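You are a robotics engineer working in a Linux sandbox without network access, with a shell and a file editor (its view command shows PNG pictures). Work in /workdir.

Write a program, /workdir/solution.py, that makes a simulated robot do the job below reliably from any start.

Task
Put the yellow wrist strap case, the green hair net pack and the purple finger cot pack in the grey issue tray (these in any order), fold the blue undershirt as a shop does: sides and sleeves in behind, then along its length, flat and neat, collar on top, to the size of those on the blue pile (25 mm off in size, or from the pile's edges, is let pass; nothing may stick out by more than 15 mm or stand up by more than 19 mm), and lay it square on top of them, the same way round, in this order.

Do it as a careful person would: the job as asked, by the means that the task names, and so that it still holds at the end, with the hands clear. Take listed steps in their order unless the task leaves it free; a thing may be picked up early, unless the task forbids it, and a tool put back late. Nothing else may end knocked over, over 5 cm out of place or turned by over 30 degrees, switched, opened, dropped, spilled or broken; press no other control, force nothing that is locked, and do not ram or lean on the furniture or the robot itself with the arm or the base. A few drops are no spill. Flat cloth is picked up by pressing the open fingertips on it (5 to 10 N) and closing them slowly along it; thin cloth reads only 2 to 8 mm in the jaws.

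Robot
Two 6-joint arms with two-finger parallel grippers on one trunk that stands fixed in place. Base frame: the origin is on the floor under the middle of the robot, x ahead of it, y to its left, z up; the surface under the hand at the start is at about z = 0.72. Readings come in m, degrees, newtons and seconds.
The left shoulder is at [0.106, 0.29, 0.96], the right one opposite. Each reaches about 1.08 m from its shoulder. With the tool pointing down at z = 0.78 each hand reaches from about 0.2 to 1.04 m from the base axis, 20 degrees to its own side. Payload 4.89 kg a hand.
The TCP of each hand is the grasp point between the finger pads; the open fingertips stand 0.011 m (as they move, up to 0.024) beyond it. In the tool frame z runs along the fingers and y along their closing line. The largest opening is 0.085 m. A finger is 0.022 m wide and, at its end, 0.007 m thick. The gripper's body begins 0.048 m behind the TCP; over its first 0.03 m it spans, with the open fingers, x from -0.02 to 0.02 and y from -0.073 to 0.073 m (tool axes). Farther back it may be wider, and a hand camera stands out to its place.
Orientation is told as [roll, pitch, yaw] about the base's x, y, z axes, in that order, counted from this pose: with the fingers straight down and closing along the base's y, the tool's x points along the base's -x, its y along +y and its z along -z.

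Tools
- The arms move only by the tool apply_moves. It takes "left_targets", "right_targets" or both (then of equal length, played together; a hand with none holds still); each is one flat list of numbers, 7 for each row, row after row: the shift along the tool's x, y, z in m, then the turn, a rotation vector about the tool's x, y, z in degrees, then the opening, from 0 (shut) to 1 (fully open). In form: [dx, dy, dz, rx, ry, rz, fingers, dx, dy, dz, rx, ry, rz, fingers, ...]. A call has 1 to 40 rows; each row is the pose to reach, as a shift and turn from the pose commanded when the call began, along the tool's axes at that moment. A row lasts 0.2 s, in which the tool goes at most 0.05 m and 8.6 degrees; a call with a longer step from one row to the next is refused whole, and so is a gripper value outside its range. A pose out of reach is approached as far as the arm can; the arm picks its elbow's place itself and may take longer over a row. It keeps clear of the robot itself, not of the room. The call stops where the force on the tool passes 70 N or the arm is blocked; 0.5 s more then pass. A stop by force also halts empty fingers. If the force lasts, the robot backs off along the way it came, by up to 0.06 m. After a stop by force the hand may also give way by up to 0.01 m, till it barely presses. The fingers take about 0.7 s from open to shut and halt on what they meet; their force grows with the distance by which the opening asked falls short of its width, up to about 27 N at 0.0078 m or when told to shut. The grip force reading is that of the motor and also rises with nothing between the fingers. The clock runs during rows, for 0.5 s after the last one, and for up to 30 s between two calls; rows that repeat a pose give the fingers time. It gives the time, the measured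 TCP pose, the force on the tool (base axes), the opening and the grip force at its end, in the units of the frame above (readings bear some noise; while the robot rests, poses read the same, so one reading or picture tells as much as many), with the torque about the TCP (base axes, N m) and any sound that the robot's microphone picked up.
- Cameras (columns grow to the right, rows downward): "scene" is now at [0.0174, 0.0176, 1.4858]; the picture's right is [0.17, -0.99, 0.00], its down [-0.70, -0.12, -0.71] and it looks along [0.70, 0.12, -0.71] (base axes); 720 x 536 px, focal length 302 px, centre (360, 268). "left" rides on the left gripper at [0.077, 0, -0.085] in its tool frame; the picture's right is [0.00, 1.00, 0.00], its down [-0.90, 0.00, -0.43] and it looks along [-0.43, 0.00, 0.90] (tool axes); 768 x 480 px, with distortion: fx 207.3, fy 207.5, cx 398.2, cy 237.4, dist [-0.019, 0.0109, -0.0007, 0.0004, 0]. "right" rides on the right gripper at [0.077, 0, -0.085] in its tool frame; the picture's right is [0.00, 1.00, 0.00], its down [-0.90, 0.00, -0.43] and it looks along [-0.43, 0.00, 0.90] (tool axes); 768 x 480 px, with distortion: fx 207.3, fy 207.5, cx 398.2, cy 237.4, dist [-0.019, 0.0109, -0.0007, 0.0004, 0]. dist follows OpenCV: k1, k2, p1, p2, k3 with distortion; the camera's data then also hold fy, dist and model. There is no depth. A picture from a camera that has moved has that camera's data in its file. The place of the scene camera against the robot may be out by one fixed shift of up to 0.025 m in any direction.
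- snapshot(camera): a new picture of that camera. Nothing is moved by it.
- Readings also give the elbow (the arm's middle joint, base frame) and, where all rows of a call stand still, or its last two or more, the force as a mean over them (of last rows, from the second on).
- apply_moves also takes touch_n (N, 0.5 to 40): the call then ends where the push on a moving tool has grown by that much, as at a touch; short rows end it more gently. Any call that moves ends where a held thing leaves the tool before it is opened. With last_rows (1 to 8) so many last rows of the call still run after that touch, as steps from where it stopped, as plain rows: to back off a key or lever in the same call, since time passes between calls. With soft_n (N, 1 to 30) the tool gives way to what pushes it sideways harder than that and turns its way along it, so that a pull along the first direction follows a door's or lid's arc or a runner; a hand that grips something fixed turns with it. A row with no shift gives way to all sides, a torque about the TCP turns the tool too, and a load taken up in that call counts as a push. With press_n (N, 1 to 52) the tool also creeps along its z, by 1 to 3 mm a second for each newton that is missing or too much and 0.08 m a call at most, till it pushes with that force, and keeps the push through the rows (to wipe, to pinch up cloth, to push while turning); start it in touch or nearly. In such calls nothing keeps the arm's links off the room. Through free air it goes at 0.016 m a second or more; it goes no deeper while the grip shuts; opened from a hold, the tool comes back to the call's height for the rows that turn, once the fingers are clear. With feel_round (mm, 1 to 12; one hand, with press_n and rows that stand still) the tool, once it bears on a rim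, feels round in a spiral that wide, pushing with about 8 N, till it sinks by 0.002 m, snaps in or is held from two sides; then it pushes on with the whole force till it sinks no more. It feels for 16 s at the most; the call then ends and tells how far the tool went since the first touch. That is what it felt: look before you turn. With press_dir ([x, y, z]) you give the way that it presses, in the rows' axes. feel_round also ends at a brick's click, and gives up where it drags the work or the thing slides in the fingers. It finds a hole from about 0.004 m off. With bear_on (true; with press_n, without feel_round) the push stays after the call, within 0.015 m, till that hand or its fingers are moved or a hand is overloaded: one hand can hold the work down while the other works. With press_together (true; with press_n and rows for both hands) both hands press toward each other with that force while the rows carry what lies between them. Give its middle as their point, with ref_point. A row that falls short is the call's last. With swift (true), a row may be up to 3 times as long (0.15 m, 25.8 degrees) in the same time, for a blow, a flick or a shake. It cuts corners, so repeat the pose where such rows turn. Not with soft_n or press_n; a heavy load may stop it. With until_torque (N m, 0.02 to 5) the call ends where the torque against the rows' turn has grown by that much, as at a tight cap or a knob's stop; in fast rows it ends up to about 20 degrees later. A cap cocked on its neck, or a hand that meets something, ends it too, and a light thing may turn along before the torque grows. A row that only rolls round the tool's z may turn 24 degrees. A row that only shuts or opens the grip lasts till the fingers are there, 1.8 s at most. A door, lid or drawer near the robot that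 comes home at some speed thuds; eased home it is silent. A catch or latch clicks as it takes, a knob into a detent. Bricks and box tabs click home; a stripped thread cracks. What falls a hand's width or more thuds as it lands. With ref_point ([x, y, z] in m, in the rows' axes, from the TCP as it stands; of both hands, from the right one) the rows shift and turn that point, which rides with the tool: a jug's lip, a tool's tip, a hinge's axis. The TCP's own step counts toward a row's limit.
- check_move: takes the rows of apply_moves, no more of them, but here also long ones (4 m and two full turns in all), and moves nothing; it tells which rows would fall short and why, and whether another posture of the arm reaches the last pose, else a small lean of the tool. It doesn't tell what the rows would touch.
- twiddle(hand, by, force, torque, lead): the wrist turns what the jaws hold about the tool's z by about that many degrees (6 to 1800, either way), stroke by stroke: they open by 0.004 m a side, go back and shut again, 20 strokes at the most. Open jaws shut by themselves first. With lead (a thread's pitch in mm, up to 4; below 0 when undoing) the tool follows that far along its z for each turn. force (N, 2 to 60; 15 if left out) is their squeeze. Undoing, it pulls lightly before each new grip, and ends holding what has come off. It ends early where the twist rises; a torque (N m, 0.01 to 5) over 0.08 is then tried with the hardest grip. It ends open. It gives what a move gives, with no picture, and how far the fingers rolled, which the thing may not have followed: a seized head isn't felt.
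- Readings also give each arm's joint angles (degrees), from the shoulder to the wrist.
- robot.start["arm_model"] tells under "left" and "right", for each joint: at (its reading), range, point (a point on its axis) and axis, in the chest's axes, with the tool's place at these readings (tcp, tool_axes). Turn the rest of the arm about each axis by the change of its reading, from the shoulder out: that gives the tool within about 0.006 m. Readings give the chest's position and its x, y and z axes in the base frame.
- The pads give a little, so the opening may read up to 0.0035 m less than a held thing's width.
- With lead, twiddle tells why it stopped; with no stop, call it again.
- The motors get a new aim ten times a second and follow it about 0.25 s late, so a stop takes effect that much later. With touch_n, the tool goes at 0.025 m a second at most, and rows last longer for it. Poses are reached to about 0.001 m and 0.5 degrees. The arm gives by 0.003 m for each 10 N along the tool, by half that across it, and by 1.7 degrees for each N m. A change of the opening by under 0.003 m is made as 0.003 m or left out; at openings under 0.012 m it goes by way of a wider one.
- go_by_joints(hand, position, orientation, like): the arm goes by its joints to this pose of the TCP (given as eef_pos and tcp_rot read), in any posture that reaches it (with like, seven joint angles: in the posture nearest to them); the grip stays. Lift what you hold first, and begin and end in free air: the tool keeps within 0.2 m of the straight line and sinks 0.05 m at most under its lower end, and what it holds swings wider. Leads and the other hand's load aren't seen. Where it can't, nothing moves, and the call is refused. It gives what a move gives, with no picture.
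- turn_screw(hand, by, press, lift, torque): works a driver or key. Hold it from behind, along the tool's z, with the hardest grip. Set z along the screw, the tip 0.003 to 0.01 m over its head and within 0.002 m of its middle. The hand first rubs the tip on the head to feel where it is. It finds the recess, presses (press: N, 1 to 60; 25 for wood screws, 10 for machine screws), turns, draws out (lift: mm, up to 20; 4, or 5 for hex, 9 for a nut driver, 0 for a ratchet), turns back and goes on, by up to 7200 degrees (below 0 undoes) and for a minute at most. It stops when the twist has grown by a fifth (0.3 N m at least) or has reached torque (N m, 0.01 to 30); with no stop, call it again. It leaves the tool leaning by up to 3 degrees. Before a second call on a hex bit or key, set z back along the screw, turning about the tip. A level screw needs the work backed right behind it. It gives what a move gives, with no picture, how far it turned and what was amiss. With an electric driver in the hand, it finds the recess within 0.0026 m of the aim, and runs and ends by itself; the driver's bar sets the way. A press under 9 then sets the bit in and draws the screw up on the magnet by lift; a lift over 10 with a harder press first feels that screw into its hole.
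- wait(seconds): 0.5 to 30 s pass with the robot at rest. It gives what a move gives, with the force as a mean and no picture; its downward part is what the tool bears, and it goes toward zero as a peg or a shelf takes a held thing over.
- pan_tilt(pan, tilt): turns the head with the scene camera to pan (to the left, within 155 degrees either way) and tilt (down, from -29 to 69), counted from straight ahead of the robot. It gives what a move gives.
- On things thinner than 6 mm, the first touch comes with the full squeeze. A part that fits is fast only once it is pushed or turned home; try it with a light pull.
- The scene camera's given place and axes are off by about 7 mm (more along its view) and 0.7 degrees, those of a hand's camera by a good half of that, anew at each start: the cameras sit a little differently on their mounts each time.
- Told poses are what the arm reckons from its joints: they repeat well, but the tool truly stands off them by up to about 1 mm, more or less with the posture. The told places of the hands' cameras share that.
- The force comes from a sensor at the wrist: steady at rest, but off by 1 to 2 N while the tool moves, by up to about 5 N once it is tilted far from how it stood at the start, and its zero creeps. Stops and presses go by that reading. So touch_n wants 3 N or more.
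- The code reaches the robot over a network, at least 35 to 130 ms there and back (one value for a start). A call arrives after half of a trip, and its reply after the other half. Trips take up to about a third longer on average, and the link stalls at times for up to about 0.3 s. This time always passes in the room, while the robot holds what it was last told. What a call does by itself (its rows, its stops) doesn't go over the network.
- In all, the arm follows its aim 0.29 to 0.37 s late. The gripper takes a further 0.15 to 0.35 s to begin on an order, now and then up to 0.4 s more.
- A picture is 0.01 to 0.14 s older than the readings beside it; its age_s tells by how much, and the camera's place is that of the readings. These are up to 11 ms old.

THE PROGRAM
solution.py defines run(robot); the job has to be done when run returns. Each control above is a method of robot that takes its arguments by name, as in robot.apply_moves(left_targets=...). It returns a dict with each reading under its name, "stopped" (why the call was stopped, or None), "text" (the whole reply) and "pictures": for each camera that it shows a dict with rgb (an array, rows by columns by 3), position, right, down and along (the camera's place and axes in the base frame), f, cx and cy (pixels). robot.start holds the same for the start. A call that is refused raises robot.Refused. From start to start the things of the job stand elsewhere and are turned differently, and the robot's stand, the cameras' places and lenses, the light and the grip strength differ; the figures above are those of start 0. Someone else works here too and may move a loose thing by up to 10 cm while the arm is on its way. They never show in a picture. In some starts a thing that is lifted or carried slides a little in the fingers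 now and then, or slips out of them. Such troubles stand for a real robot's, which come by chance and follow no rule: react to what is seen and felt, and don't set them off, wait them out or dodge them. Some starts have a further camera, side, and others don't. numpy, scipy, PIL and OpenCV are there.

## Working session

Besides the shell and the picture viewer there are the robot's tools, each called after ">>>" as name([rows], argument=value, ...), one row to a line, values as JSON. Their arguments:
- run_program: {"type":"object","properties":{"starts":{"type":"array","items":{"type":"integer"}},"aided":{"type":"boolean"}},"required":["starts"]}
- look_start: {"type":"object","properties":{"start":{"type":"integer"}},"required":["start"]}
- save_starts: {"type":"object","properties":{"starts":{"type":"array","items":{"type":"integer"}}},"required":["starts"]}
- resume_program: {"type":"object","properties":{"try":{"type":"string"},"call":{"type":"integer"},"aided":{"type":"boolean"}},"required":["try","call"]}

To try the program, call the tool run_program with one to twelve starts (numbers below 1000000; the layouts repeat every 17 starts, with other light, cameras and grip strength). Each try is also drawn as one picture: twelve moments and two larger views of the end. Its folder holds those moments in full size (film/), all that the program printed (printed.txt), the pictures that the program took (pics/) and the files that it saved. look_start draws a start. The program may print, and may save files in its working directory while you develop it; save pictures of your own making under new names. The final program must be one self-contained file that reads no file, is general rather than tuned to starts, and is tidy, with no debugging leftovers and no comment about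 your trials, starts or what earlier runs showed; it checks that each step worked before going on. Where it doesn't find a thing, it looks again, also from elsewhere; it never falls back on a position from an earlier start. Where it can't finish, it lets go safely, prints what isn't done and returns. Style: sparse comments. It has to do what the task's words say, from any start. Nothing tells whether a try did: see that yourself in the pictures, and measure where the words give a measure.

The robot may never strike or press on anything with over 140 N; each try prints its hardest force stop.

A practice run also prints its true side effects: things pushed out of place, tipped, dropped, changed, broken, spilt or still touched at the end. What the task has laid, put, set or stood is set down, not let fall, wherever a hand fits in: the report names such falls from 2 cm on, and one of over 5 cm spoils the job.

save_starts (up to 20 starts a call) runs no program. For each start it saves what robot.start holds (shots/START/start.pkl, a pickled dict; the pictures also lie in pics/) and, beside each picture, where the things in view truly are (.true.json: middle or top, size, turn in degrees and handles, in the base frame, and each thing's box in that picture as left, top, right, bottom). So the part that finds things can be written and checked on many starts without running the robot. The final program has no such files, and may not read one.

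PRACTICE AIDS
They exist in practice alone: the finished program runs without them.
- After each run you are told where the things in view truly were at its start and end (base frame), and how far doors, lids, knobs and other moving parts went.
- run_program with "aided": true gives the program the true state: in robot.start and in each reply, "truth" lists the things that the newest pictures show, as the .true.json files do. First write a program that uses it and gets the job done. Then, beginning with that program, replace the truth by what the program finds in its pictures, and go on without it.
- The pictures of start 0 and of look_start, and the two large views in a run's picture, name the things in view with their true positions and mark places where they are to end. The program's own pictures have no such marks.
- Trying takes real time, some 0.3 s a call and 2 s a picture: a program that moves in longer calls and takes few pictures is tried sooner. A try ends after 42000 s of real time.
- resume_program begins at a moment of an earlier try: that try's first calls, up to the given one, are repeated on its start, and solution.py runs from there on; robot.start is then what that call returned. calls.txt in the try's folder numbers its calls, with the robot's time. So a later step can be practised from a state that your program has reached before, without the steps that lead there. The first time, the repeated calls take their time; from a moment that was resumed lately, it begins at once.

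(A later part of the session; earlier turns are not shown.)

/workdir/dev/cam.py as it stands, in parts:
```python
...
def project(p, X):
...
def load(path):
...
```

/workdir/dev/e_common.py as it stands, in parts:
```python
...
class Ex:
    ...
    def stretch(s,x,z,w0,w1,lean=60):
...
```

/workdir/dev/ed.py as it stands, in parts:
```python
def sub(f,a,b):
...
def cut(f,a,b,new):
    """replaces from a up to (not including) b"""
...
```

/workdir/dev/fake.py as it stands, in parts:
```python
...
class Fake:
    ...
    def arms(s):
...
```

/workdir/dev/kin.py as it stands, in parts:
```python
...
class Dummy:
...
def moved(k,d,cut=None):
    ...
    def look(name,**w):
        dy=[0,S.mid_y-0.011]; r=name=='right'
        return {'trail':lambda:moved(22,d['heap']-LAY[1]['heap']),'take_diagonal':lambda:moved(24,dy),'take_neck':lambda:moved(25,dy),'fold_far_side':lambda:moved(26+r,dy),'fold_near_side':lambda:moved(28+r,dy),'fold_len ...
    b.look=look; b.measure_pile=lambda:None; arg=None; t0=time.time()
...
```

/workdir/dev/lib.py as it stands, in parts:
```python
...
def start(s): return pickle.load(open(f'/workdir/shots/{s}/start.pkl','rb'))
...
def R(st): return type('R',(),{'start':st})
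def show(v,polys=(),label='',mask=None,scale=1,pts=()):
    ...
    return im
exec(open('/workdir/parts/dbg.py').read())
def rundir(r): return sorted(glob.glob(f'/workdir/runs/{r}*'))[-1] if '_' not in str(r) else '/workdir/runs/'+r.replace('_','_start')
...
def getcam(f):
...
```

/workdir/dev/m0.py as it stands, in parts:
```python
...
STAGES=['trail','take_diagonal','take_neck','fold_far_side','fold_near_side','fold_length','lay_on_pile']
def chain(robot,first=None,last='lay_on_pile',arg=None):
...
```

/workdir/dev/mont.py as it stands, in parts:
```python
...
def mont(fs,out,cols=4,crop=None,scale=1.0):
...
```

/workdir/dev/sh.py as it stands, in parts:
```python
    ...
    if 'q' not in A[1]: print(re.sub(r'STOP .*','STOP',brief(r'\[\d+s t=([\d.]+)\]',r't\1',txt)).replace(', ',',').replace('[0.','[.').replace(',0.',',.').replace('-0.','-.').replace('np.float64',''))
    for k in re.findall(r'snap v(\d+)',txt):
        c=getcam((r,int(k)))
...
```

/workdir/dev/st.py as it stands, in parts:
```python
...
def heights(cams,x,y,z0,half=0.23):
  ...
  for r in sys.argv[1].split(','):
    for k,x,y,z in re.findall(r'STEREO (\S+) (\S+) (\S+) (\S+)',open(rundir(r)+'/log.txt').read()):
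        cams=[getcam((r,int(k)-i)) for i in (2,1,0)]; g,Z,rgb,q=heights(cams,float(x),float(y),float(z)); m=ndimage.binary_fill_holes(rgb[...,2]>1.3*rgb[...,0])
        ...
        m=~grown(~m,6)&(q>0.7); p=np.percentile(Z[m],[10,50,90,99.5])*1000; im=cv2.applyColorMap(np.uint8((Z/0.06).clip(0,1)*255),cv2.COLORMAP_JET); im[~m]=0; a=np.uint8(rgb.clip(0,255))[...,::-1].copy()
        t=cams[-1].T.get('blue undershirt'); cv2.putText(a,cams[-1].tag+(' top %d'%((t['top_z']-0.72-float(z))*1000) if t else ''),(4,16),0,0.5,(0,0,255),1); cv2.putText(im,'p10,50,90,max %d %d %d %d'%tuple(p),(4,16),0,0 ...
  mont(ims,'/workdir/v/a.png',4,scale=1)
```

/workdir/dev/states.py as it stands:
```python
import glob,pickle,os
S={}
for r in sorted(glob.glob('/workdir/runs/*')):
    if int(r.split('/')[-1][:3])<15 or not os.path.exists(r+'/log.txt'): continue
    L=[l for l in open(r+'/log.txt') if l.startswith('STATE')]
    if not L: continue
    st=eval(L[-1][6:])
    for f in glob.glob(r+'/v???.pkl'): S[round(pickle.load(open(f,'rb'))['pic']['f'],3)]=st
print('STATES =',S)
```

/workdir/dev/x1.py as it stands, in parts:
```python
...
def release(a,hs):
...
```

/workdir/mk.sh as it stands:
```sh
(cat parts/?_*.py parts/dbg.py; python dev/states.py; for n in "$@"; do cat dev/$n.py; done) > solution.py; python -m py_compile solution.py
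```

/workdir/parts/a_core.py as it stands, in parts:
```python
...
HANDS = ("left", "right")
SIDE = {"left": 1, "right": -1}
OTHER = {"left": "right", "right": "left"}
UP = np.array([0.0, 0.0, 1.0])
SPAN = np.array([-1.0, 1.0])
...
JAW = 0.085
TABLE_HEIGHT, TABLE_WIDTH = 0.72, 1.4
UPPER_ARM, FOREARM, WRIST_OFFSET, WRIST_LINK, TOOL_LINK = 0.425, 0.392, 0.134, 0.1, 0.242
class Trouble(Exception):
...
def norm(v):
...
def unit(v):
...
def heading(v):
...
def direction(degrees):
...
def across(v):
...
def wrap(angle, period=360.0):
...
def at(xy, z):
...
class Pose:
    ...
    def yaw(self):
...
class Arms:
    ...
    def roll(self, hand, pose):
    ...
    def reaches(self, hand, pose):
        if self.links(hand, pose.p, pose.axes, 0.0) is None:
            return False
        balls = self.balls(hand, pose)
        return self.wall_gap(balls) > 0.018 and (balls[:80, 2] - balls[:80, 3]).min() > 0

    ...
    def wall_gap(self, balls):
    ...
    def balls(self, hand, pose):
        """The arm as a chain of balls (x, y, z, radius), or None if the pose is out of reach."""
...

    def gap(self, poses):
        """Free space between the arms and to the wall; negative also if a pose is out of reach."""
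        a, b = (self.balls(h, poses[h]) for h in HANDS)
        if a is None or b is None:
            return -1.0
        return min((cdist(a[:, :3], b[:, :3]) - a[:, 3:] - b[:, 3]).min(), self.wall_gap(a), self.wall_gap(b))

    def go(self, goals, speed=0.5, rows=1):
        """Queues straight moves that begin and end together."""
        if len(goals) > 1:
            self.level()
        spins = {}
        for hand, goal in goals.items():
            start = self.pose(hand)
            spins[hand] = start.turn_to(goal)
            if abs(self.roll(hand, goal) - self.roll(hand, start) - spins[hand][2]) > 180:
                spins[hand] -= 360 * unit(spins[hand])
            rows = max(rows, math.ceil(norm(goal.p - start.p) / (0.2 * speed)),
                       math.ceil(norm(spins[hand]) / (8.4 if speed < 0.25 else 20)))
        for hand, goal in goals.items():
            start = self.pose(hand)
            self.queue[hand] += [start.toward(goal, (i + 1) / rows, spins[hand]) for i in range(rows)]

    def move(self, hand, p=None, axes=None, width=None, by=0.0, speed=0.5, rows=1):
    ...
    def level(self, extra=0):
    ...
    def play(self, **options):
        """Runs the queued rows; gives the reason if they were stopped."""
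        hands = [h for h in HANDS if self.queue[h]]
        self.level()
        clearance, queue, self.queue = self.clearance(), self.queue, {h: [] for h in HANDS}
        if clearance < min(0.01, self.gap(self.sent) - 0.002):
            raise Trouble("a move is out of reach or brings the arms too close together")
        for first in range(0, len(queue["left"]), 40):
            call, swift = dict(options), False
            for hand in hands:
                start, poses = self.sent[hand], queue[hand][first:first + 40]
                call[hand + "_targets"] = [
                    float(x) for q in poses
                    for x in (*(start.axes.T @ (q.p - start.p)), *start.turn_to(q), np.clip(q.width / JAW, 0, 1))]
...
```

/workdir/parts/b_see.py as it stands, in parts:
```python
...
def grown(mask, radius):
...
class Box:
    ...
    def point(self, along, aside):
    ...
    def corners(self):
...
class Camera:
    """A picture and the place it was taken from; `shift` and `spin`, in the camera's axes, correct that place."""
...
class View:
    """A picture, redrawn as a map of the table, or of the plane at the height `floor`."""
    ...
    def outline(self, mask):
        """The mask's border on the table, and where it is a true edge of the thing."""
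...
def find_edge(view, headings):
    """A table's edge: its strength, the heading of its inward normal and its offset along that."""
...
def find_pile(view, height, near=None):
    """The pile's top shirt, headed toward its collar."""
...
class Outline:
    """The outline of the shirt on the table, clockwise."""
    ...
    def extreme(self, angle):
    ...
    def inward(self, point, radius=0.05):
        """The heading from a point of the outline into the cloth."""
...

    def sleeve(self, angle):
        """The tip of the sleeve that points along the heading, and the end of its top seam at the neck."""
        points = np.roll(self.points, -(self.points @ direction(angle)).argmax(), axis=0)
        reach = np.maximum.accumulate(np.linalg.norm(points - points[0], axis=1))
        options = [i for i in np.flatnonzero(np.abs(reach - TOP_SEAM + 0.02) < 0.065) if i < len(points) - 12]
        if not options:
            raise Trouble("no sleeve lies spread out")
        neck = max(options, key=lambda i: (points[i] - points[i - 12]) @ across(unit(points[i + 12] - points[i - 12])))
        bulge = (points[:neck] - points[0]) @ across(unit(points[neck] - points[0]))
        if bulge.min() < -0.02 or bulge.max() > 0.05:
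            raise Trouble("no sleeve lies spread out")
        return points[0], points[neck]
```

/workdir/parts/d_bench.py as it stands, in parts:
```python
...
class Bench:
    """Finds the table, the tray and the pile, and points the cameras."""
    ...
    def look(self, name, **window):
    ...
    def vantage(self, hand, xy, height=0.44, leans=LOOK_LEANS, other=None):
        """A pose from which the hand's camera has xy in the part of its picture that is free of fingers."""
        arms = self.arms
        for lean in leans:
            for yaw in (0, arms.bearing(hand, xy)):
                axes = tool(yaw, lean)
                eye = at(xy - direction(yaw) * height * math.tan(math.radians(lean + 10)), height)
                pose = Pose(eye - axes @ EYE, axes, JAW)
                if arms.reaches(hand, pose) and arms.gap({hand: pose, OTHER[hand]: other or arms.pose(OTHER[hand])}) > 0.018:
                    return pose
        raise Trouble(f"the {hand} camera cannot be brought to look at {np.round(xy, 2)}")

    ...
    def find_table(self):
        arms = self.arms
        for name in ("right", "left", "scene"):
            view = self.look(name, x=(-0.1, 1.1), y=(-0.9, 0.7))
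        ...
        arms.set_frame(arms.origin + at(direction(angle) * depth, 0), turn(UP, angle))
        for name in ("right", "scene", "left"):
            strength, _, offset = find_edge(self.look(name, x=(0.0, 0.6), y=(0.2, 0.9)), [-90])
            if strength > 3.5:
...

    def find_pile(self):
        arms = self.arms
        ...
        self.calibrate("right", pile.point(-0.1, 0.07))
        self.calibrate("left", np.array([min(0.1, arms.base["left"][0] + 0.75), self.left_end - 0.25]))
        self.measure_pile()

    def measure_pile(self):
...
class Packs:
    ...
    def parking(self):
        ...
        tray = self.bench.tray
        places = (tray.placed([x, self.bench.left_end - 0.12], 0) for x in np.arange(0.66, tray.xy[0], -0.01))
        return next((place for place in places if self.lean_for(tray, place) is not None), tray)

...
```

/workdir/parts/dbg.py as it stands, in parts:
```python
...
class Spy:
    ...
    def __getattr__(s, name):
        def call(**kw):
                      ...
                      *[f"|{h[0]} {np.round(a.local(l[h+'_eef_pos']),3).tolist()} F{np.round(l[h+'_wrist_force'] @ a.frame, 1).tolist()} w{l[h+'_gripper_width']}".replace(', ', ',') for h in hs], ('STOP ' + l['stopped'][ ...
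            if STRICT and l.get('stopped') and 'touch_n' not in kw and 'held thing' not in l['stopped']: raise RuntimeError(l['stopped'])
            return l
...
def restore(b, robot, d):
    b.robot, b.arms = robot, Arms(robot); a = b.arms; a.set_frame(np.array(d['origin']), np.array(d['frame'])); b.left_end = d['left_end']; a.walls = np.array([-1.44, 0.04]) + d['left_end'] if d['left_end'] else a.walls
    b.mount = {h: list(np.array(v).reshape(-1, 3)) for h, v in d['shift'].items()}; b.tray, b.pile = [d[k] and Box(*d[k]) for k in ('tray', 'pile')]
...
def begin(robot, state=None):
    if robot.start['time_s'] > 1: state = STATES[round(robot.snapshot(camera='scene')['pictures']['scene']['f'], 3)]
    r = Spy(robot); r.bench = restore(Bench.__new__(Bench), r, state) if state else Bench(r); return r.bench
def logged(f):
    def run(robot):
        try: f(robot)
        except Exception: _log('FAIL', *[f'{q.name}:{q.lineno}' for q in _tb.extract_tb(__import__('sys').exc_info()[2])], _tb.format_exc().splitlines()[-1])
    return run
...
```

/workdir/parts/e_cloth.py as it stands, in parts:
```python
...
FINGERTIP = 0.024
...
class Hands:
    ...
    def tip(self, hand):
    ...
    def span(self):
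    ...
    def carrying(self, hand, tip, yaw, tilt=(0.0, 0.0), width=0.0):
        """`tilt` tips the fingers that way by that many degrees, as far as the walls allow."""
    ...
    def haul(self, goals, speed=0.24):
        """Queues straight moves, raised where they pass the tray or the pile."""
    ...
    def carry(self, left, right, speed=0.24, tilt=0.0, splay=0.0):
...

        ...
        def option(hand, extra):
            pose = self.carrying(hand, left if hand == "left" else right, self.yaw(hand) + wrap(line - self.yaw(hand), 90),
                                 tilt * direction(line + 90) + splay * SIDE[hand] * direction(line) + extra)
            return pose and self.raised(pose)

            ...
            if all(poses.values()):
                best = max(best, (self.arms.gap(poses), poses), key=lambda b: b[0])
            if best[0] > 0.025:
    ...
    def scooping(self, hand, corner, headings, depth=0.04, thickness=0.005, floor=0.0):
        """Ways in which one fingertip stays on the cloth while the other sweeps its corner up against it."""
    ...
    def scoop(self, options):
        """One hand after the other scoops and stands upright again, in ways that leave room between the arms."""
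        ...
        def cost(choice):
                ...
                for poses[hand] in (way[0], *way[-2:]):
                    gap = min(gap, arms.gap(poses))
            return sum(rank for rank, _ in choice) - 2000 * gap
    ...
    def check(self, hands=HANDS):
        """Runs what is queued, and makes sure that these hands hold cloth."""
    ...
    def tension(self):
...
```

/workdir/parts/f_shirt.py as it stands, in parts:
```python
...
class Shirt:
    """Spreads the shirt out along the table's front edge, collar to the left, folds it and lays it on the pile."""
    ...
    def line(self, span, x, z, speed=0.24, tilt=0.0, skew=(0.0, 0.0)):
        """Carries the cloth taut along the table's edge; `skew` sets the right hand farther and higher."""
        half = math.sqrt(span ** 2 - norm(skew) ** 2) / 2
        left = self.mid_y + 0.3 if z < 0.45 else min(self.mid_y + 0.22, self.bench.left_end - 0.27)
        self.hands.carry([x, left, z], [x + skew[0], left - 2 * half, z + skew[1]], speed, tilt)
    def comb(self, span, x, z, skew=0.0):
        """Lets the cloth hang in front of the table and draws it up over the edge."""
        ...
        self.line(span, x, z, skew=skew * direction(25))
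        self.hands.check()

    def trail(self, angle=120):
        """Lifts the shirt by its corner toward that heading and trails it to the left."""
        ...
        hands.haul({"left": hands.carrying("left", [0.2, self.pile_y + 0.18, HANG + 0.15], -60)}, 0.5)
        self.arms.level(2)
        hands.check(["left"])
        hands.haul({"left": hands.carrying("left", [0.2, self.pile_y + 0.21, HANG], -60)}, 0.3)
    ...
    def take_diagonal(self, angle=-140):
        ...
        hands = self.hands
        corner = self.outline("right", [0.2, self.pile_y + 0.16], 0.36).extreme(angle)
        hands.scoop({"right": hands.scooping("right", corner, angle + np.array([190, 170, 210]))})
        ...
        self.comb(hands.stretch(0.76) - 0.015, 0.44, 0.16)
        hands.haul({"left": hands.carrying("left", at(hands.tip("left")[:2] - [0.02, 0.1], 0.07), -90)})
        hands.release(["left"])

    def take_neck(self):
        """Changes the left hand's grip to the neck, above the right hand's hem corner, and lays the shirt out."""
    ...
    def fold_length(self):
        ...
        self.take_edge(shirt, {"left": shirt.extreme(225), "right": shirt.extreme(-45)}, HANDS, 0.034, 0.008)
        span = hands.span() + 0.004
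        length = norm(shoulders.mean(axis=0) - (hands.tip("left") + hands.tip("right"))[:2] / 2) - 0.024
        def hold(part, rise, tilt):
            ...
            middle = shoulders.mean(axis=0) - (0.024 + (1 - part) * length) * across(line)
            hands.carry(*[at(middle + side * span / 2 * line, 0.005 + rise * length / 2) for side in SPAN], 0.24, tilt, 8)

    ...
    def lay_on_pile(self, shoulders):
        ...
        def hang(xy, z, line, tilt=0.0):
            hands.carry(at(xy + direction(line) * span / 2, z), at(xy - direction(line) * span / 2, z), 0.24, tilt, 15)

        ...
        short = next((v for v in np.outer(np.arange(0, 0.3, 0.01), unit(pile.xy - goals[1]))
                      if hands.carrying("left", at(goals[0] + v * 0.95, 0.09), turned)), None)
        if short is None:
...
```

```bash
cd /workdir/dev; python - <<'E'
from ed import *
A,E_,B,S='parts/a_core.py','parts/b_see.py','parts/d_bench.py','parts/f_shirt.py'
sub(A,"self.wall_gap(balls) > 0.018","self.wall_gap(balls) > 0.016")
sub(A,"TABLE_HEIGHT, TABLE_WIDTH = 0.72, 1.4","TABLE_HEIGHT, TABLE_WIDTH, WALL_GAP = 0.72, 1.4, 0.012")
sub(A,"clearance < min(0.01,","clearance < min(0.006,")
cut(B,'''        for name in ("right", "scene", "left"):
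            strength, _, offset''','''    def find_pile(self):''','''        self.find_ends(("right", "scene", "left"), (0.3, 0.9))

    def find_ends(self, names, y):
        strength, _, offset = max(find_edge(self.look(name, x=(0.0, 0.6), y=y), [-90]) for name in names)
        if strength < 3:
            raise Trouble("the table's left end is not to be seen")
        self.left_end, self.arms.walls = -offset, WALL_GAP * SPAN - offset - [TABLE_WIDTH, 0]

''')
sub(B,'''self.left_end - 0.25]))
        self.measure_pile()''','''self.left_end - 0.29]))
        self.find_ends(["left"], self.left_end + SPAN * 0.08)
        self.measure_pile()''')
sub(B,"self.bench.left_end - 0.12], 0)","self.bench.left_end - 0.15], 0)")
sub('parts/dbg.py',"np.array([-1.44, 0.04])","np.array([-1.412, 0.012])")
sub('parts/dbg.py',"raise RuntimeError(l['stopped'])","raise RuntimeError(l['stopped'] + str([l[h + k] for h in HANDS for k in ('_joint angles', '_eef_pos', '_tcp_rot')]))")
sub(E_,'''    def sleeve(self, angle):
        """The tip of the sleeve that points along the heading, and the end of its top seam at the neck."""
        points = np.roll(self.points, -(self.points @ direction(angle)).argmax(), axis=0)
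        reach = np.maximum.accumulate(np.linalg.norm(points - points[0], axis=1))
''','''    def onward(self, angle):
        """The outline from its corner toward that heading on, and how far it has got from there."""
        points = np.roll(self.points, -(self.points @ direction(angle)).argmax(), axis=0)
        return points, np.maximum.accumulate(np.linalg.norm(points - points[0], axis=1))

    def is_hem(self, angle):
        """Whether a long straight edge begins at the corner toward that heading."""
        points, reach = self.onward(angle)
        edge = points[reach < 0.42] - points[0]
        return reach[-1] > 0.42 and np.abs(edge @ across(unit(edge[-1]))).max() < 0.016

    def sleeve(self, angle):
        """The tip of the sleeve that points along the heading, and the end of its top seam at the neck."""
        points, reach = self.onward(angle)
''')
cut(S,'''        corner = self.outline("right", [0.2, self.pile_y + 0.16], 0.36)''','''        hands.haul({"left": hands.carrying("left", at(hands.tip("left")[:2] - [0.02''','''        for again in range(2):
            if again:
                hands.haul({"right": hands.carrying("right", [0.36, self.pile_y + 0.22, 0.06], hands.yaw("right"))})
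                hands.release(["right"])
            corner = self.outline("right", [0.2, self.pile_y + 0.16], 0.36).extreme(angle)
            hands.scoop({"right": hands.scooping("right", corner, angle + np.array([190, 170, 210]))})
            self.arms.move("right", by=0.05 * UP)
            self.line(0.58, 0.12, 0.52, 0.45)
            self.comb(hands.stretch(0.76) - 0.015, 0.44, 0.16)
            if not Outline(self.bench.look("scene"), self.bench.pile).is_hem(210):
                break
''')
sub(S,"self.bench.left_end - 0.27)","self.bench.left_end - 0.29)")
sub(S,'''        hands.check()
        span -= np.clip((hands.tension() - 1.5) * 0.003, -0.004, 0.02)
''','''        span -= 0.006
''')
sub(S,'''        self.arms.level(2)
        for cos, sin in map(direction, (85''','''        hands.check()
        span -= np.clip((hands.tension() - 1) * 0.002, -0.002, 0.02)
        for cos, sin in map(direction, (85''')
sub(S,'''        hands.release(["left"])
        hands.haul({"right": hands.carrying("right", at(goals[1]''','''        hands.release(["left"])
        self.arms.play(); bench.look("left"); bench.look("scene")  # DEV
        hands.haul({"right": hands.carrying("right", at(goals[1]''')
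sub('dev/kin.py',"'take_diagonal':lambda:moved(24,dy)","'take_diagonal':lambda:moved(25-r,dy)")
E
python - <<'E'
from lib import *
LAY=pickle.load(open('layouts.pkl','rb'))
for s,d in LAY.items():
    st=start(s); b=restore(Bench.__new__(Bench),R(st),d); E=[find_edge(View(Camera(b.arms,c,st['pictures'][c]),x=(0,0.6),y=(0.3,0.9)),[-90]) for c in ('right','scene','left')]
    L=-max(E)[2]; print(s,round(d['left_end'],3),round(L,3),end='; '); d['left_end']=min((0.575,0.625,0.675),key=lambda v:abs(v-L))
pickle.dump(LAY,open('layouts.pkl','wb'))
for r,k in (('041_17',44),('041_29',30),('040_41',29),('038_18',25)):
    c=getcam((r,k)); o=Outline(View(c),c.b.pile); p,re=o.onward(210); e=p[re<0.42]-p[0]; print(r,np.abs(e@across(unit(e[-1]))).max())
E
python park.py; python kin.py '[0,1,2,3,4,5,6,7,8,9,10,11,12,15,16]'; python calls.py 041_29; python calls.py 041_17
```

```text
0 0.568 0.566; 1 0.574 0.572; 2 0.624 0.63; 3 0.546 0.564; 4 0.629 0.6; 5 0.624 0.624; 6 0.622 0.612; 7 0.568 0.576; 8 0.633 0.63; 9 0.566 0.566; 10 0.622 0.622; 11 0.62 0.614; 12 0.55 0.55; 13 0.57 0.558; 14 0.62 0.62; 15 0.681 0.668; 16 0.659 0.675; 041_17 0.006015261317872475
041_29 0.051955602520795355
040_41 0.057173115955231245
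038_18 0.05274916165173657
0 [[80, 0, 20, 22], None, None] (array([0.43, 0.24]), -3) [0.61 0.42]
1 [[-68, 0, -11, 0], None, [77, 0, -11, 12]] (array([0.45, 0.34]), 3) [0.66 0.42]
2 [None, None, [-74, 0, 2, 12]] (array([0.43, 0.38]), 6) [0.61 0.48]
3 [[-64, 0, -34, 0], [266, 0, 146, -25], [254, 0, -34, 22]]  [0.66 0.42]
4 [[96, 0, 147, 0], [89, 0, 147, 0], [80, 0, 147, 0]]  [0.66 0.48]
5 [[-63, 0, 5, 0], [56, 0, 5, 0], [82, 0, 5, 0]]  [0.66 0.48]
6 [[-88, 0, 207, 0], [65, 0, 27, 12], [-48, 0, 27, 0]]  [0.66 0.48]
7 [[-87, 0, -1, 0], [-87, 0, -1, 0], [77, 0, -1, 12]]  [0.66 0.42]
8 [[84, 0, 27, 0], [91, 0, 27, 0], [-81, 0, 207, 0]]  [0.66 0.48]
9 [[64, 0, 28, 0], [86, 0, 28, 0], [82, 0, 28, 0]]  [0.66 0.42]
10 [[-71, 0, 215, 0], [92, 0, 35, 12], [61, 0, 35, 0]]  [0.66 0.48]
11 [[-65, 0, 9, 0], [130, 0, 9, 12], [109, 0, 9, 12]]  [0.66 0.48]
12 [[-90, 0, -4, 0], [66, 0, -4, 0], [86, 0, -4, 0]]  [0.66 0.42]
13 [[97, 0, 35, 0], [79, 0, 35, 0], [90, 0, 35, 0]]  [0.66 0.42]
14 [[132, 0, 181, 0], [112, 0, 181, 0], [28, 0, 1, 0]]  [0.6  0.48]
15 [[-72, 0, 212, 0], [-67, 0, 212, 0], [82, 0, 32, 0]]  [0.66 0.52]
16 [[74, 0, 2, 0], [-64, 0, 2, 0], [-28, 0, 2, 0]]  [0.66 0.52]
0 mid 0.08 t 121.5 cpu 3
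1 mid 0.04 t 120.5 cpu 2
2 mid 0.18 t 121.5 cpu 2
3 mid -0.02 t 120.5 cpu 2
4 mid 0.05 t 120.1 cpu 2
5 mid 0.18 t 121.1 cpu 2
6 mid 0.14 t 120.9 cpu 2
7 mid 0.08 t 120.5 cpu 2
8 mid 0.14 t 121.5 cpu 2
9 mid 0.13 t 121.3 cpu 3
10 mid 0.01 t 121.1 cpu 2
11 mid 0.15 t 121.1 cpu 2
12 mid 0.02 t 120.5 cpu 2
15 mid 0.19 t 121.5 cpu 2
16 mid 0.23 t 122.1 cpu 2
STAGE trail t 94.9 None | 69 94.9 s apply_moves
STAGE take_diagonal t 110.5 None | 78 110.5 s apply_moves
STAGE take_neck t 128.8 None | 85 128.8 s apply_moves
STAGE fold_far_side t 152.3 None | 93 152.3 s apply_moves
STAGE fold_near_side t 173.7 None | 104 173.7 s apply_moves
STAGE fold_length t 194.6 None | 112 194.6 s apply_moves
STAGE lay_on_pile t 218.7 [[0.0179, 0.124], [0.2969, 0.1216]] | 122 218.7 s apply_moves
STAGE trail t 143.5 None | 110 143.5 s apply_moves
STAGE take_diagonal t 158.3 None | 119 158.3 s apply_moves
STAGE take_neck t 176.8 None | 126 176.8 s apply_moves
STAGE fold_far_side t 201.9 None | 134 201.9 s apply_moves
```

```bash
cd /workdir; cat > dev/m2.py <<'E'
@logged
def run(robot):
    t=round(robot.start['time_s'])
    if t==219: chain(robot,'lay_on_pile',arg=np.array([[0.0179, 0.124], [0.2969, 0.1216]]))
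    else: chain(robot,'take_diagonal')
E
sh mk.sh m0 m2
```

```text
(no output)
```

>>> resume_program(try="041_start29", call=122, aided=true)

```text
start 29: the program ran to its end; ended at 219 s after 1 calls; force stops 0; side effects: none; picture: runs/042_start29/film.png
truly, at the start (base frame, m): yellow wrist strap case middle [0.635, 0.245, 0.733], turned -89.0 degrees; tray top [0.882, 0.333, 0.724], turned -93.0 degrees; green hair net pack middle [0.697, 0.378, 0.735], turned -113.0 degrees; purple finger cot pack middle [0.566, 0.371, 0.735], turned -94.0 degrees; blue undershirt middle [0.706, -0.133, 0.759], its own corners (two of the hem, then the upper outer ends) [[0.585, -0.077, 0.722], [0.661, -0.109, 0.722], [0.686, -0.199, 0.721], [0.638, -0.004, 0.721]], the middle of its top edge [0.825, -0.153, 0.722], 14% lying open
truly, at the end (base frame, m): yellow wrist strap case middle [1.119, 0.462, 0.737], turned 1.0 degrees; tray top [1.165, 0.455, 0.724], turned -90.0 degrees; green hair net pack middle [1.213, 0.483, 0.739], turned -179.0 degrees; purple finger cot pack middle [1.215, 0.424, 0.739], turned 180.0 degrees; blue undershirt middle [0.659, -0.032, 0.731], its own corners (two of the hem, then the upper outer ends) [[0.691, 0.126, 0.727], [0.608, 0.095, 0.727], [0.73, 0.032, 0.733], [0.584, 0.028, 0.725]], the middle of its top edge [0.679, 0.143, 0.722], 27% lying open
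```

>>> resume_program(try="041_start17", call=119, aided=true)

```text
start 17: the program ran to its end; ended at 158 s after 1 calls; force stops 0; side effects: undershirt is still touched; picture: runs/043_start17/film.png
truly, at the start (base frame, m): yellow wrist strap case middle [0.855, 0.353, 0.733], turned -100.0 degrees; tray top [1.048, 0.251, 0.724], turned -70.0 degrees; green hair net pack middle [0.752, 0.376, 0.735], turned -115.0 degrees; purple finger cot pack middle [0.655, 0.399, 0.735], turned -97.0 degrees; blue undershirt middle [0.743, -0.088, 0.759], its own corners (two of the hem, then the upper outer ends) [[0.633, -0.015, 0.722], [0.703, -0.058, 0.722], [0.714, -0.151, 0.721], [0.696, 0.049, 0.721]], the middle of its top edge [0.858, -0.127, 0.722], 14% lying open
truly, at the end (base frame, m): yellow wrist strap case middle [1.124, 0.453, 0.737], turned -179.0 degrees; tray top [1.168, 0.448, 0.724], turned -89.0 degrees; green hair net pack middle [1.215, 0.475, 0.739], turned -179.0 degrees; purple finger cot pack middle [1.217, 0.418, 0.739], turned -179.0 degrees; blue undershirt middle [0.72, 0.145, 0.78], its own corners (two of the hem, then the upper outer ends) [[0.78, 0.199, 0.728], [0.663, -0.053, 0.721], [0.676, -0.151, 0.73], [0.759, 0.387, 0.922]], the middle of its top edge [0.801, 0.143, 0.748], 25% lying open; folded blue undershirt middle [0.889, -0.503, 0.769], turned -108.0 degrees; folded blue undershirt middle [0.902, -0.505, 0.749], turned -107.0 degrees; folded blue undershirt middle [0.897, -0.495, 0.729], turned -109.0 degrees
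```

```bash
cd /workdir; cat runs/042_start29/log.txt runs/043_start17/log.txt; grep STATE runs/041_start29/log.txt | cut -c1-200; python dev/states.py | cut -c1-300
```

```text
FAIL run:1411 run:1444 chain:1433 begin:1407 KeyError: 315.0
FAIL run:1411 run:1445 chain:1433 begin:1407 KeyError: 303.4
STATE {'origin': [0.5085, 0.0, 0.72], 'frame': [[1.0, 0.0, 0.0], [0.0, 1.0, 0.0], [0.0, 0.0, 1.0]], 'left_end': 0.5705, 'tray': [0.66, 0.4505, 0.0, 0.2043374938964844, 0.13438262939453127, 0.035], 'pi
STATES = {207.3: {'origin': [0.5085, 0.0, 0.72], 'frame': [[1.0, 0.0, 0.0], [0.0, 1.0, 0.0], [0.0, 0.0, 1.0]], 'left_end': 0.5705, 'tray': [0.66, 0.4505, 0.0, 0.2043374938964844, 0.13438262939453127, 0.035], 'pile': [0.28473626708984373, -0.5679173583984375, 19.68564796447754, 0.34228961181640627, 0
```

```bash
cd /workdir; cat > dev/states.py <<'E'
import glob,os,re
S={}; last={}
for r in sorted(glob.glob('/workdir/runs/*')):
    if int(r.split('/')[-1][:3])<41 or not os.path.exists(r+'/log.txt'): continue
    s=r.split('start')[-1]
    for l in open(r+'/log.txt'):
        if l.startswith('STATE'): last[s]=eval(l[6:])
        if l.startswith('STAGE') and s in last: S[(float(l.split()[3]),int(s))]=last[s]
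want=re.search(r'STARTS=(.*)',open('/workdir/dev/m2.py').read()); want=eval(want.group(1)) if want else []
print('STATES =',{t:v for (t,s),v in S.items() if s in want})
E
sed -i "s/state = STATES\[round(robot.snapshot(camera='scene')\['pictures'\]\['scene'\]\['f'\], 3)\]/state = STATES[robot.start['time_s']]/" parts/dbg.py; echo 'STARTS=[17,29]' >> dev/m2.py; sh mk.sh m0 m2; python - <<'E'
import runpy; d=runpy.run_path('/workdir/solution.py'); print(sorted(d['STATES']))
E
```

```text
[94.9, 110.5, 128.8, 143.5, 152.3, 158.3, 173.7, 176.8, 194.6, 201.9, 218.7]
```

>>> resume_program(try="041_start29", call=122, aided=true)

```text
start 29: the program ran to its end; ended at 240 s after 7 calls; force stops 0; side effects: undershirt is still touched; picture: runs/044_start29/film.png
truly, at the start (base frame, m): yellow wrist strap case middle [0.635, 0.245, 0.733], turned -89.0 degrees; tray top [0.882, 0.333, 0.724], turned -93.0 degrees; green hair net pack middle [0.697, 0.378, 0.735], turned -113.0 degrees; purple finger cot pack middle [0.566, 0.371, 0.735], turned -94.0 degrees; blue undershirt middle [0.706, -0.133, 0.759], its own corners (two of the hem, then the upper outer ends) [[0.585, -0.077, 0.722], [0.661, -0.109, 0.722], [0.686, -0.199, 0.721], [0.638, -0.004, 0.721]], the middle of its top edge [0.825, -0.153, 0.722], 14% lying open
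truly, at the end (base frame, m): yellow wrist strap case middle [1.119, 0.462, 0.737], turned 1.0 degrees; tray top [1.165, 0.455, 0.724], turned -90.0 degrees; green hair net pack middle [1.213, 0.483, 0.739], turned -179.0 degrees; purple finger cot pack middle [1.215, 0.424, 0.739], turned 180.0 degrees; blue undershirt middle [0.54, -0.587, 0.965], its own corners (two of the hem, then the upper outer ends) [[0.51, -0.547, 1.132], [0.572, -0.644, 1.091], [0.516, -0.555, 0.995], [0.538, -0.632, 0.973]], the middle of its top edge [0.512, -0.568, 1.107], 7% lying open; folded blue undershirt middle [0.799, -0.564, 0.769], turned -71.0 degrees
wall 21:03:15
```

>>> resume_program(try="041_start17", call=119, aided=true)

```text
start 17: the program ran to its end; ended at 158 s after 0 calls; force stops 0; side effects: undershirt is still touched; picture: runs/045_start17/film.png
truly, at the start (base frame, m): yellow wrist strap case middle [0.855, 0.353, 0.733], turned -100.0 degrees; tray top [1.048, 0.251, 0.724], turned -70.0 degrees; green hair net pack middle [0.752, 0.376, 0.735], turned -115.0 degrees; purple finger cot pack middle [0.655, 0.399, 0.735], turned -97.0 degrees; blue undershirt middle [0.743, -0.088, 0.759], its own corners (two of the hem, then the upper outer ends) [[0.633, -0.015, 0.722], [0.703, -0.058, 0.722], [0.714, -0.151, 0.721], [0.696, 0.049, 0.721]], the middle of its top edge [0.858, -0.127, 0.722], 14% lying open
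truly, at the end (base frame, m): yellow wrist strap case middle [1.124, 0.453, 0.737], turned -179.0 degrees; tray top [1.168, 0.448, 0.724], turned -89.0 degrees; green hair net pack middle [1.215, 0.475, 0.739], turned -179.0 degrees; purple finger cot pack middle [1.217, 0.418, 0.739], turned -179.0 degrees; blue undershirt middle [0.72, 0.145, 0.78], its own corners (two of the hem, then the upper outer ends) [[0.78, 0.199, 0.728], [0.663, -0.053, 0.721], [0.676, -0.151, 0.73], [0.76, 0.387, 0.922]], the middle of its top edge [0.801, 0.143, 0.748], 25% lying open; folded blue undershirt middle [0.889, -0.503, 0.769], turned -108.0 degrees; folded blue undershirt middle [0.902, -0.505, 0.749], turned -107.0 degrees; folded blue undershirt middle [0.897, -0.495, 0.729], turned -109.0 degrees
wall 21:11:21
```

```bash
cd /workdir; grep -v snap runs/044_start29/log.txt | tail -3 | cut -c1-700; cat runs/045_start17/log.txt | cut -c1-600
```

```text
#4 [126s t=233.2] 17 |l [0.275,0.088,0.038] F[0.1,-0.4,3.5] w0.0076 |r [0.036,0.108,0.029] F[-1.0,1.2,6.7] w0.008 
#5 [239s t=240.0] 30 |l [-0.01,-0.467,0.404] F[5.5,-6.3,0.8] w0.0076 |r [0.07,-0.696,0.407] F[-4.7,7.8,-0.6] w0.0076 
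FAIL run:1411 run:1444 chain:1438 lay_on_pile:1359 hang:1342 carry:1043 haul:1017 <run_path>.Trouble: the hands do not reach far enough to handle the shirt
STAGE take_diagonal t 158.3 None
FAIL run:1411 run:1445 chain:1438 take_diagonal:1209 outline:1170 look_at:676 vantage:671 <run_path>.Trouble: the right camera cannot be brought to look at [ 0.2  -0.17]
```

```bash
cd /workdir/dev; python - <<'E'
from ed import *
A,E_,B,C,S='parts/a_core.py','parts/b_see.py','parts/d_bench.py','parts/e_cloth.py','parts/f_shirt.py'
cut(A,'    def gap(self, poses):','    def go(self','''    def gap(self, poses, walls=True):
        """Free space between the arms and to the walls; negative also if a pose is out of reach."""
        a, b = (self.balls(h, poses[h]) for h in HANDS)
        if a is None or b is None:
            return -1.0
        between = (cdist(a[:, :3], b[:, :3]) - a[:, 3:] - b[:, 3]).min()
        return min(between, self.wall_gap(a), self.wall_gap(b)) if walls else between

''')
sub(B,"arms.pose(OTHER[hand])}) > 0.018","arms.pose(OTHER[hand])}, False) > 0.018")
sub(C,"(self.arms.gap(poses), poses)","(self.arms.gap(poses, False), poses)")
sub(C,"gap = min(gap, arms.gap(poses))","gap = min(gap, arms.gap(poses, False))")
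sub(C,'''            pose = self.carrying(hand, left if hand == "left" else right, self.yaw(hand) + wrap(line - self.yaw(hand), 90),
                                 tilt * direction(line + 90) + splay * SIDE[hand] * direction(line) + extra)
''','''            tip, inward = left if hand == "left" else right, at(SIDE[hand] * direction(line), 0)
            attitude = (self.yaw(hand) + wrap(line - self.yaw(hand), 90),
                        tilt * direction(line + 90) + splay * inward[:2] + extra)
            pose = self.carrying(hand, tip, *attitude)
            if pose and pose.axes[:, 2] @ inward > 0:
                pose = self.carrying(hand, tip + FINGERTIP * (pose.axes[:, 2] @ inward) * inward, *attitude)
''')
sub(S,"        span -= 0.006\n","")
sub(S,'''at(goals[0] + v * 0.95, 0.09), turned)), None)''','''at(goals[0] + v - 0.03 * direction(turned), 0.09), turned)), None)''')
sub(S,"0.24, tilt, 15)","0.24, tilt, 8)")
sub(S,"span = hands.span() + 0.004","span = hands.span() + 0.006")
E
cat > rp.py <<'E'
"""rp.py run stage: dry run from the recorded pictures"""
from kin import *
import re
r,first=sys.argv[1:3]; txt=open(rundir(r)+'/log.txt').read(); head,txt=txt.split('STAGE '+first)[1].split('\n',1); arg=eval(head.split(' ',3)[3]); ks=[int(k) for k in re.findall(r'snap v(\d+)',txt)]
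d=getcam((r,ks[0])).d; b=restore(Bench.__new__(Bench),Dummy(dict(d['reading'])),d); S=Shirt(b); a=b.arms; open('log.txt','w')
def look(name,**w):
    c=getcam((r,ks[0]))
    if c.name==name and len(ks)>1: ks.pop(0)
    return View(c,**w)
b.look=look; arg=None if arg is None else np.array(arg)
for n in STAGES[STAGES.index(first):]:
    try: arg=getattr(S,n)(*([] if arg is None else [arg])); a.play(); print(n,'ok')
    except Trouble as e: print(n,[f'{q.name}:{q.lineno}' for q in traceback.extract_tb(e.__traceback__)[1:]],e,open('log.txt').read()); break
E
python rp.py 041_29 trail; python rp.py 041_17 take_diagonal; python kin.py '[0,1,2,3,4,5,6,7,8,9,10,11,12,15,16]' | grep '('; cd ..; sh mk.sh m0 m2
```

```text
trail ok
take_diagonal ok
take_neck ok
fold_far_side ok
fold_near_side ok
fold_length ok
lay_on_pile ok
take_diagonal ok
take_neck ok
fold_far_side ['fold_far_side:1243', 'sleeve:622'] no sleeve lies spread out 
```

>>> resume_program(try="041_start29", call=122, aided=true)

```text
start 29: the program ran to its end; ended at 253 s after 18 calls; force stops 0; side effects: none; picture: runs/046_start29/film.png
truly, at the start (base frame, m): yellow wrist strap case middle [0.635, 0.245, 0.733], turned -89.0 degrees; tray top [0.882, 0.333, 0.724], turned -93.0 degrees; green hair net pack middle [0.697, 0.378, 0.735], turned -113.0 degrees; purple finger cot pack middle [0.566, 0.371, 0.735], turned -94.0 degrees; blue undershirt middle [0.706, -0.133, 0.759], its own corners (two of the hem, then the upper outer ends) [[0.585, -0.077, 0.722], [0.661, -0.109, 0.722], [0.686, -0.199, 0.721], [0.638, -0.004, 0.721]], the middle of its top edge [0.825, -0.153, 0.722], 14% lying open
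truly, at the end (base frame, m): yellow wrist strap case middle [1.119, 0.462, 0.737], turned 1.0 degrees; tray top [1.165, 0.455, 0.724], turned -90.0 degrees; green hair net pack middle [1.213, 0.483, 0.739], turned -179.0 degrees; purple finger cot pack middle [1.215, 0.424, 0.739], turned 180.0 degrees; blue undershirt middle [0.798, -0.554, 0.791], its own corners (two of the hem, then the upper outer ends) [[0.949, -0.484, 0.786], [0.958, -0.579, 0.787], [0.835, -0.501, 0.788], [0.826, -0.599, 0.802]], the middle of its top edge [0.952, -0.501, 0.786], 27% lying open; folded blue undershirt middle [0.804, -0.566, 0.769], turned -72.0 degrees; folded blue undershirt middle [0.812, -0.569, 0.749], turned -70.0 degrees; folded blue undershirt middle [0.805, -0.563, 0.729], turned -72.0 degrees
wall 21:17:33
```

```bash
cd /workdir/dev; grep -v "w0.08.*w0.08" ../runs/046_start29/log.txt | tail -n +5 | cut -c1-200 | tr -d ' '; cat > fin.py <<'E'
"""fin.py run: raw extra pictures and height maps"""
from st import *
r=sys.argv[1]; txt=open(rundir(r)+'/log.txt').read(); ims=[]
for k in eval(sys.argv[2]) if sys.argv[2:] else []:
    c=getcam((r,k)); p=c.b.pile
    if c.name=='scene': u=c.project(at(p.xy-[0.08,-0.06],0.08)); ims.append(cv2.resize(cv2.getRectSubPix(np.ascontiguousarray(c.picture['rgb'][...,::-1]),(220,220),tuple(u.tolist())),(400,400),interpolation=cv2.INTER_CUBIC))
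    else: ims.append(show(View(c,x=p.xy[0]+np.array([-0.36,0.24]),y=p.xy[1]+np.array([-0.24,0.36]),step=0.0015,floor=0.06),[p.corners()],c.tag)[:400,:400])
for k,x,y,z in re.findall(r'STEREO (\S+) (\S+) (\S+) (\S+)',txt):
    cams=[getcam((r,int(k)-i)) for i in (2,1,0)]; g,Z,rgb,q=heights(cams,float(x),float(y),float(z),0.25); m=ndimage.binary_fill_holes(rgb[...,2]>1.3*rgb[...,0])
    m=~grown(~m,4)&(q>0.7); p=np.percentile(Z[m],[10,50,90,99.8])*1000; im=cv2.applyColorMap(np.uint8((Z/0.06).clip(0,1)*255),cv2.COLORMAP_JET); im[~m]=0; a=np.uint8(rgb.clip(0,255))[...,::-1].copy()
    P=((g[0,0]-cams[0].b.pile.corners())/0.00125)[:,::-1].astype(np.int32)
    for i in (a,im): cv2.polylines(i,[P],True,(0,0,255),1)
    t=cams[-1].T.get('blue undershirt'); cv2.putText(a,cams[-1].tag+(' top %d'%((t['top_z']-0.72-float(z))*1000) if t else ''),(4,16),0,0.5,(0,0,255),1); cv2.putText(im,'p10,50,90,max %d %d %d %d'%tuple(p),(4,16),0,0.5,(255,255,255),1); ims+=[a[:400,:400],im[:400,:400]]
mont(ims,'/workdir/v/a.png',4,scale=1)
E
python fin.py 046_29 '[3,4]'
```

```text
#4[98st=232.4]17|l[0.275,0.087,0.038]F[0.2,-0.7,3.4]w0.0076|r[0.036,0.108,0.029]F[-0.9,1.4,7.0]w0.008
#5[196st=239.2]30|l[-0.034,-0.466,0.404]F[3.5,-4.4,0.4]w0.0072|r[0.046,-0.686,0.406]F[-3.2,5.8,-0.1]w0.0076
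#6[247st=242.2]11|l[0.247,-0.37,0.104]F[1.9,-1.1,2.6]w0.0072|r[0.332,-0.578,0.109]F[-2.3,2.1,0.7]w0.0072
#7[284st=244.3]4|l[0.236,-0.339,0.176]F[0.5,1.2,2.3]w0.0352|r[0.331,-0.58,0.109]F[-1.0,0.3,0.0]w0.0072
snapv003left[[0.32,-0.434,0.069],[0.328,-0.528,0.071],[0.198,-0.462,0.072],[0.198,-0.562,0.082],[0.316,-0.452,0.074]]top0.833
snapv004scene[[0.32,-0.434,0.07],[0.328,-0.528,0.071],[0.198,-0.462,0.072],[0.198,-0.562,0.082],[0.316,-0.452,0.074]]top0.833
#8[318st=246.3]4|r[0.434,-0.634,0.111]F[-1.5,1.0,0.4]w0.0072
snapv005right[[0.44,-0.484,0.066],[0.45,-0.579,0.067],[0.326,-0.501,0.068],[0.318,-0.599,0.082],[0.444,-0.501,0.066]]top0.826
snapv006right[[0.44,-0.484,0.066],[0.45,-0.579,0.067],[0.326,-0.501,0.068],[0.318,-0.599,0.082],[0.444,-0.501,0.066]]top0.826
snapv007right[[0.44,-0.484,0.066],[0.45,-0.579,0.067],[0.326,-0.501,0.068],[0.318,-0.599,0.082],[0.444,-0.501,0.066]]top0.826
STEREO70.28432632446289063-0.568307128906250.05868404861360724
```

View /workdir/v/a.png

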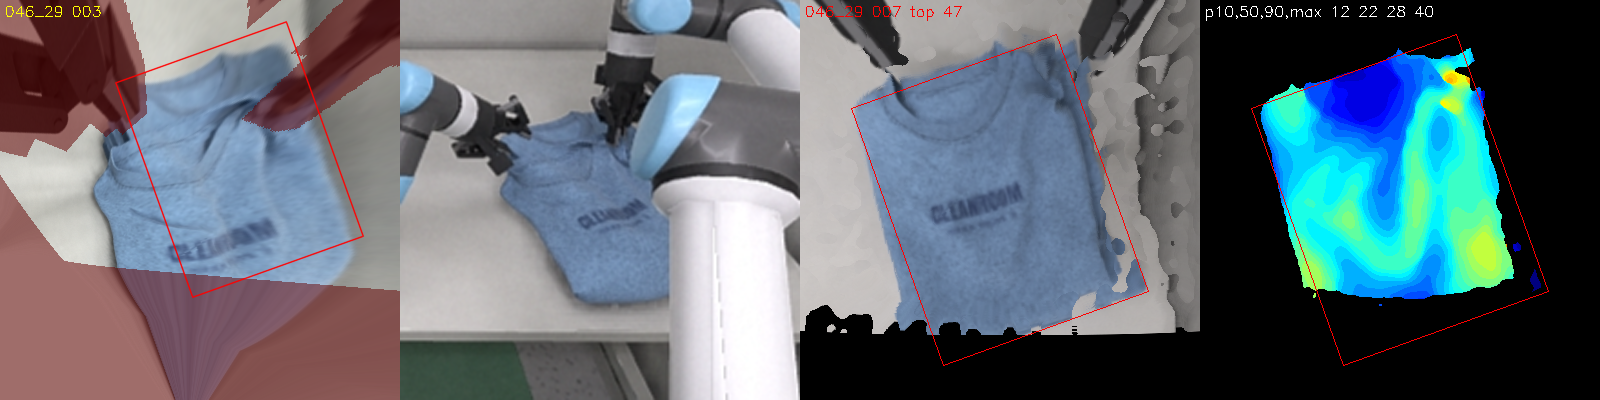

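```bash
cd /workdir/dev; cat > zm.py <<'E'
"""zm.py run snaps along aside [half] [scale]: raw crops around a place on the pile"""
from lib import *
A=sys.argv[1:]; ims=[]
for k in eval(A[1]):
    c=getcam((A[0],k)); p=c.b.pile; xy=p.point(float(A[2]),float(A[3])); h=float(A[4]) if A[4:] else 0.1
    ims.append(show(View(c,x=xy[0]+SPAN*h,y=xy[1]+SPAN*h,step=h/200,floor=p.height+0.02),[p.corners()],c.tag)[:400,:400])
mont(ims,'/workdir/v/a.png',4,scale=1)
E
python zm.py 046_29 '[5,6,7]' 0.11 -0.08
```

```text
(no output)
```

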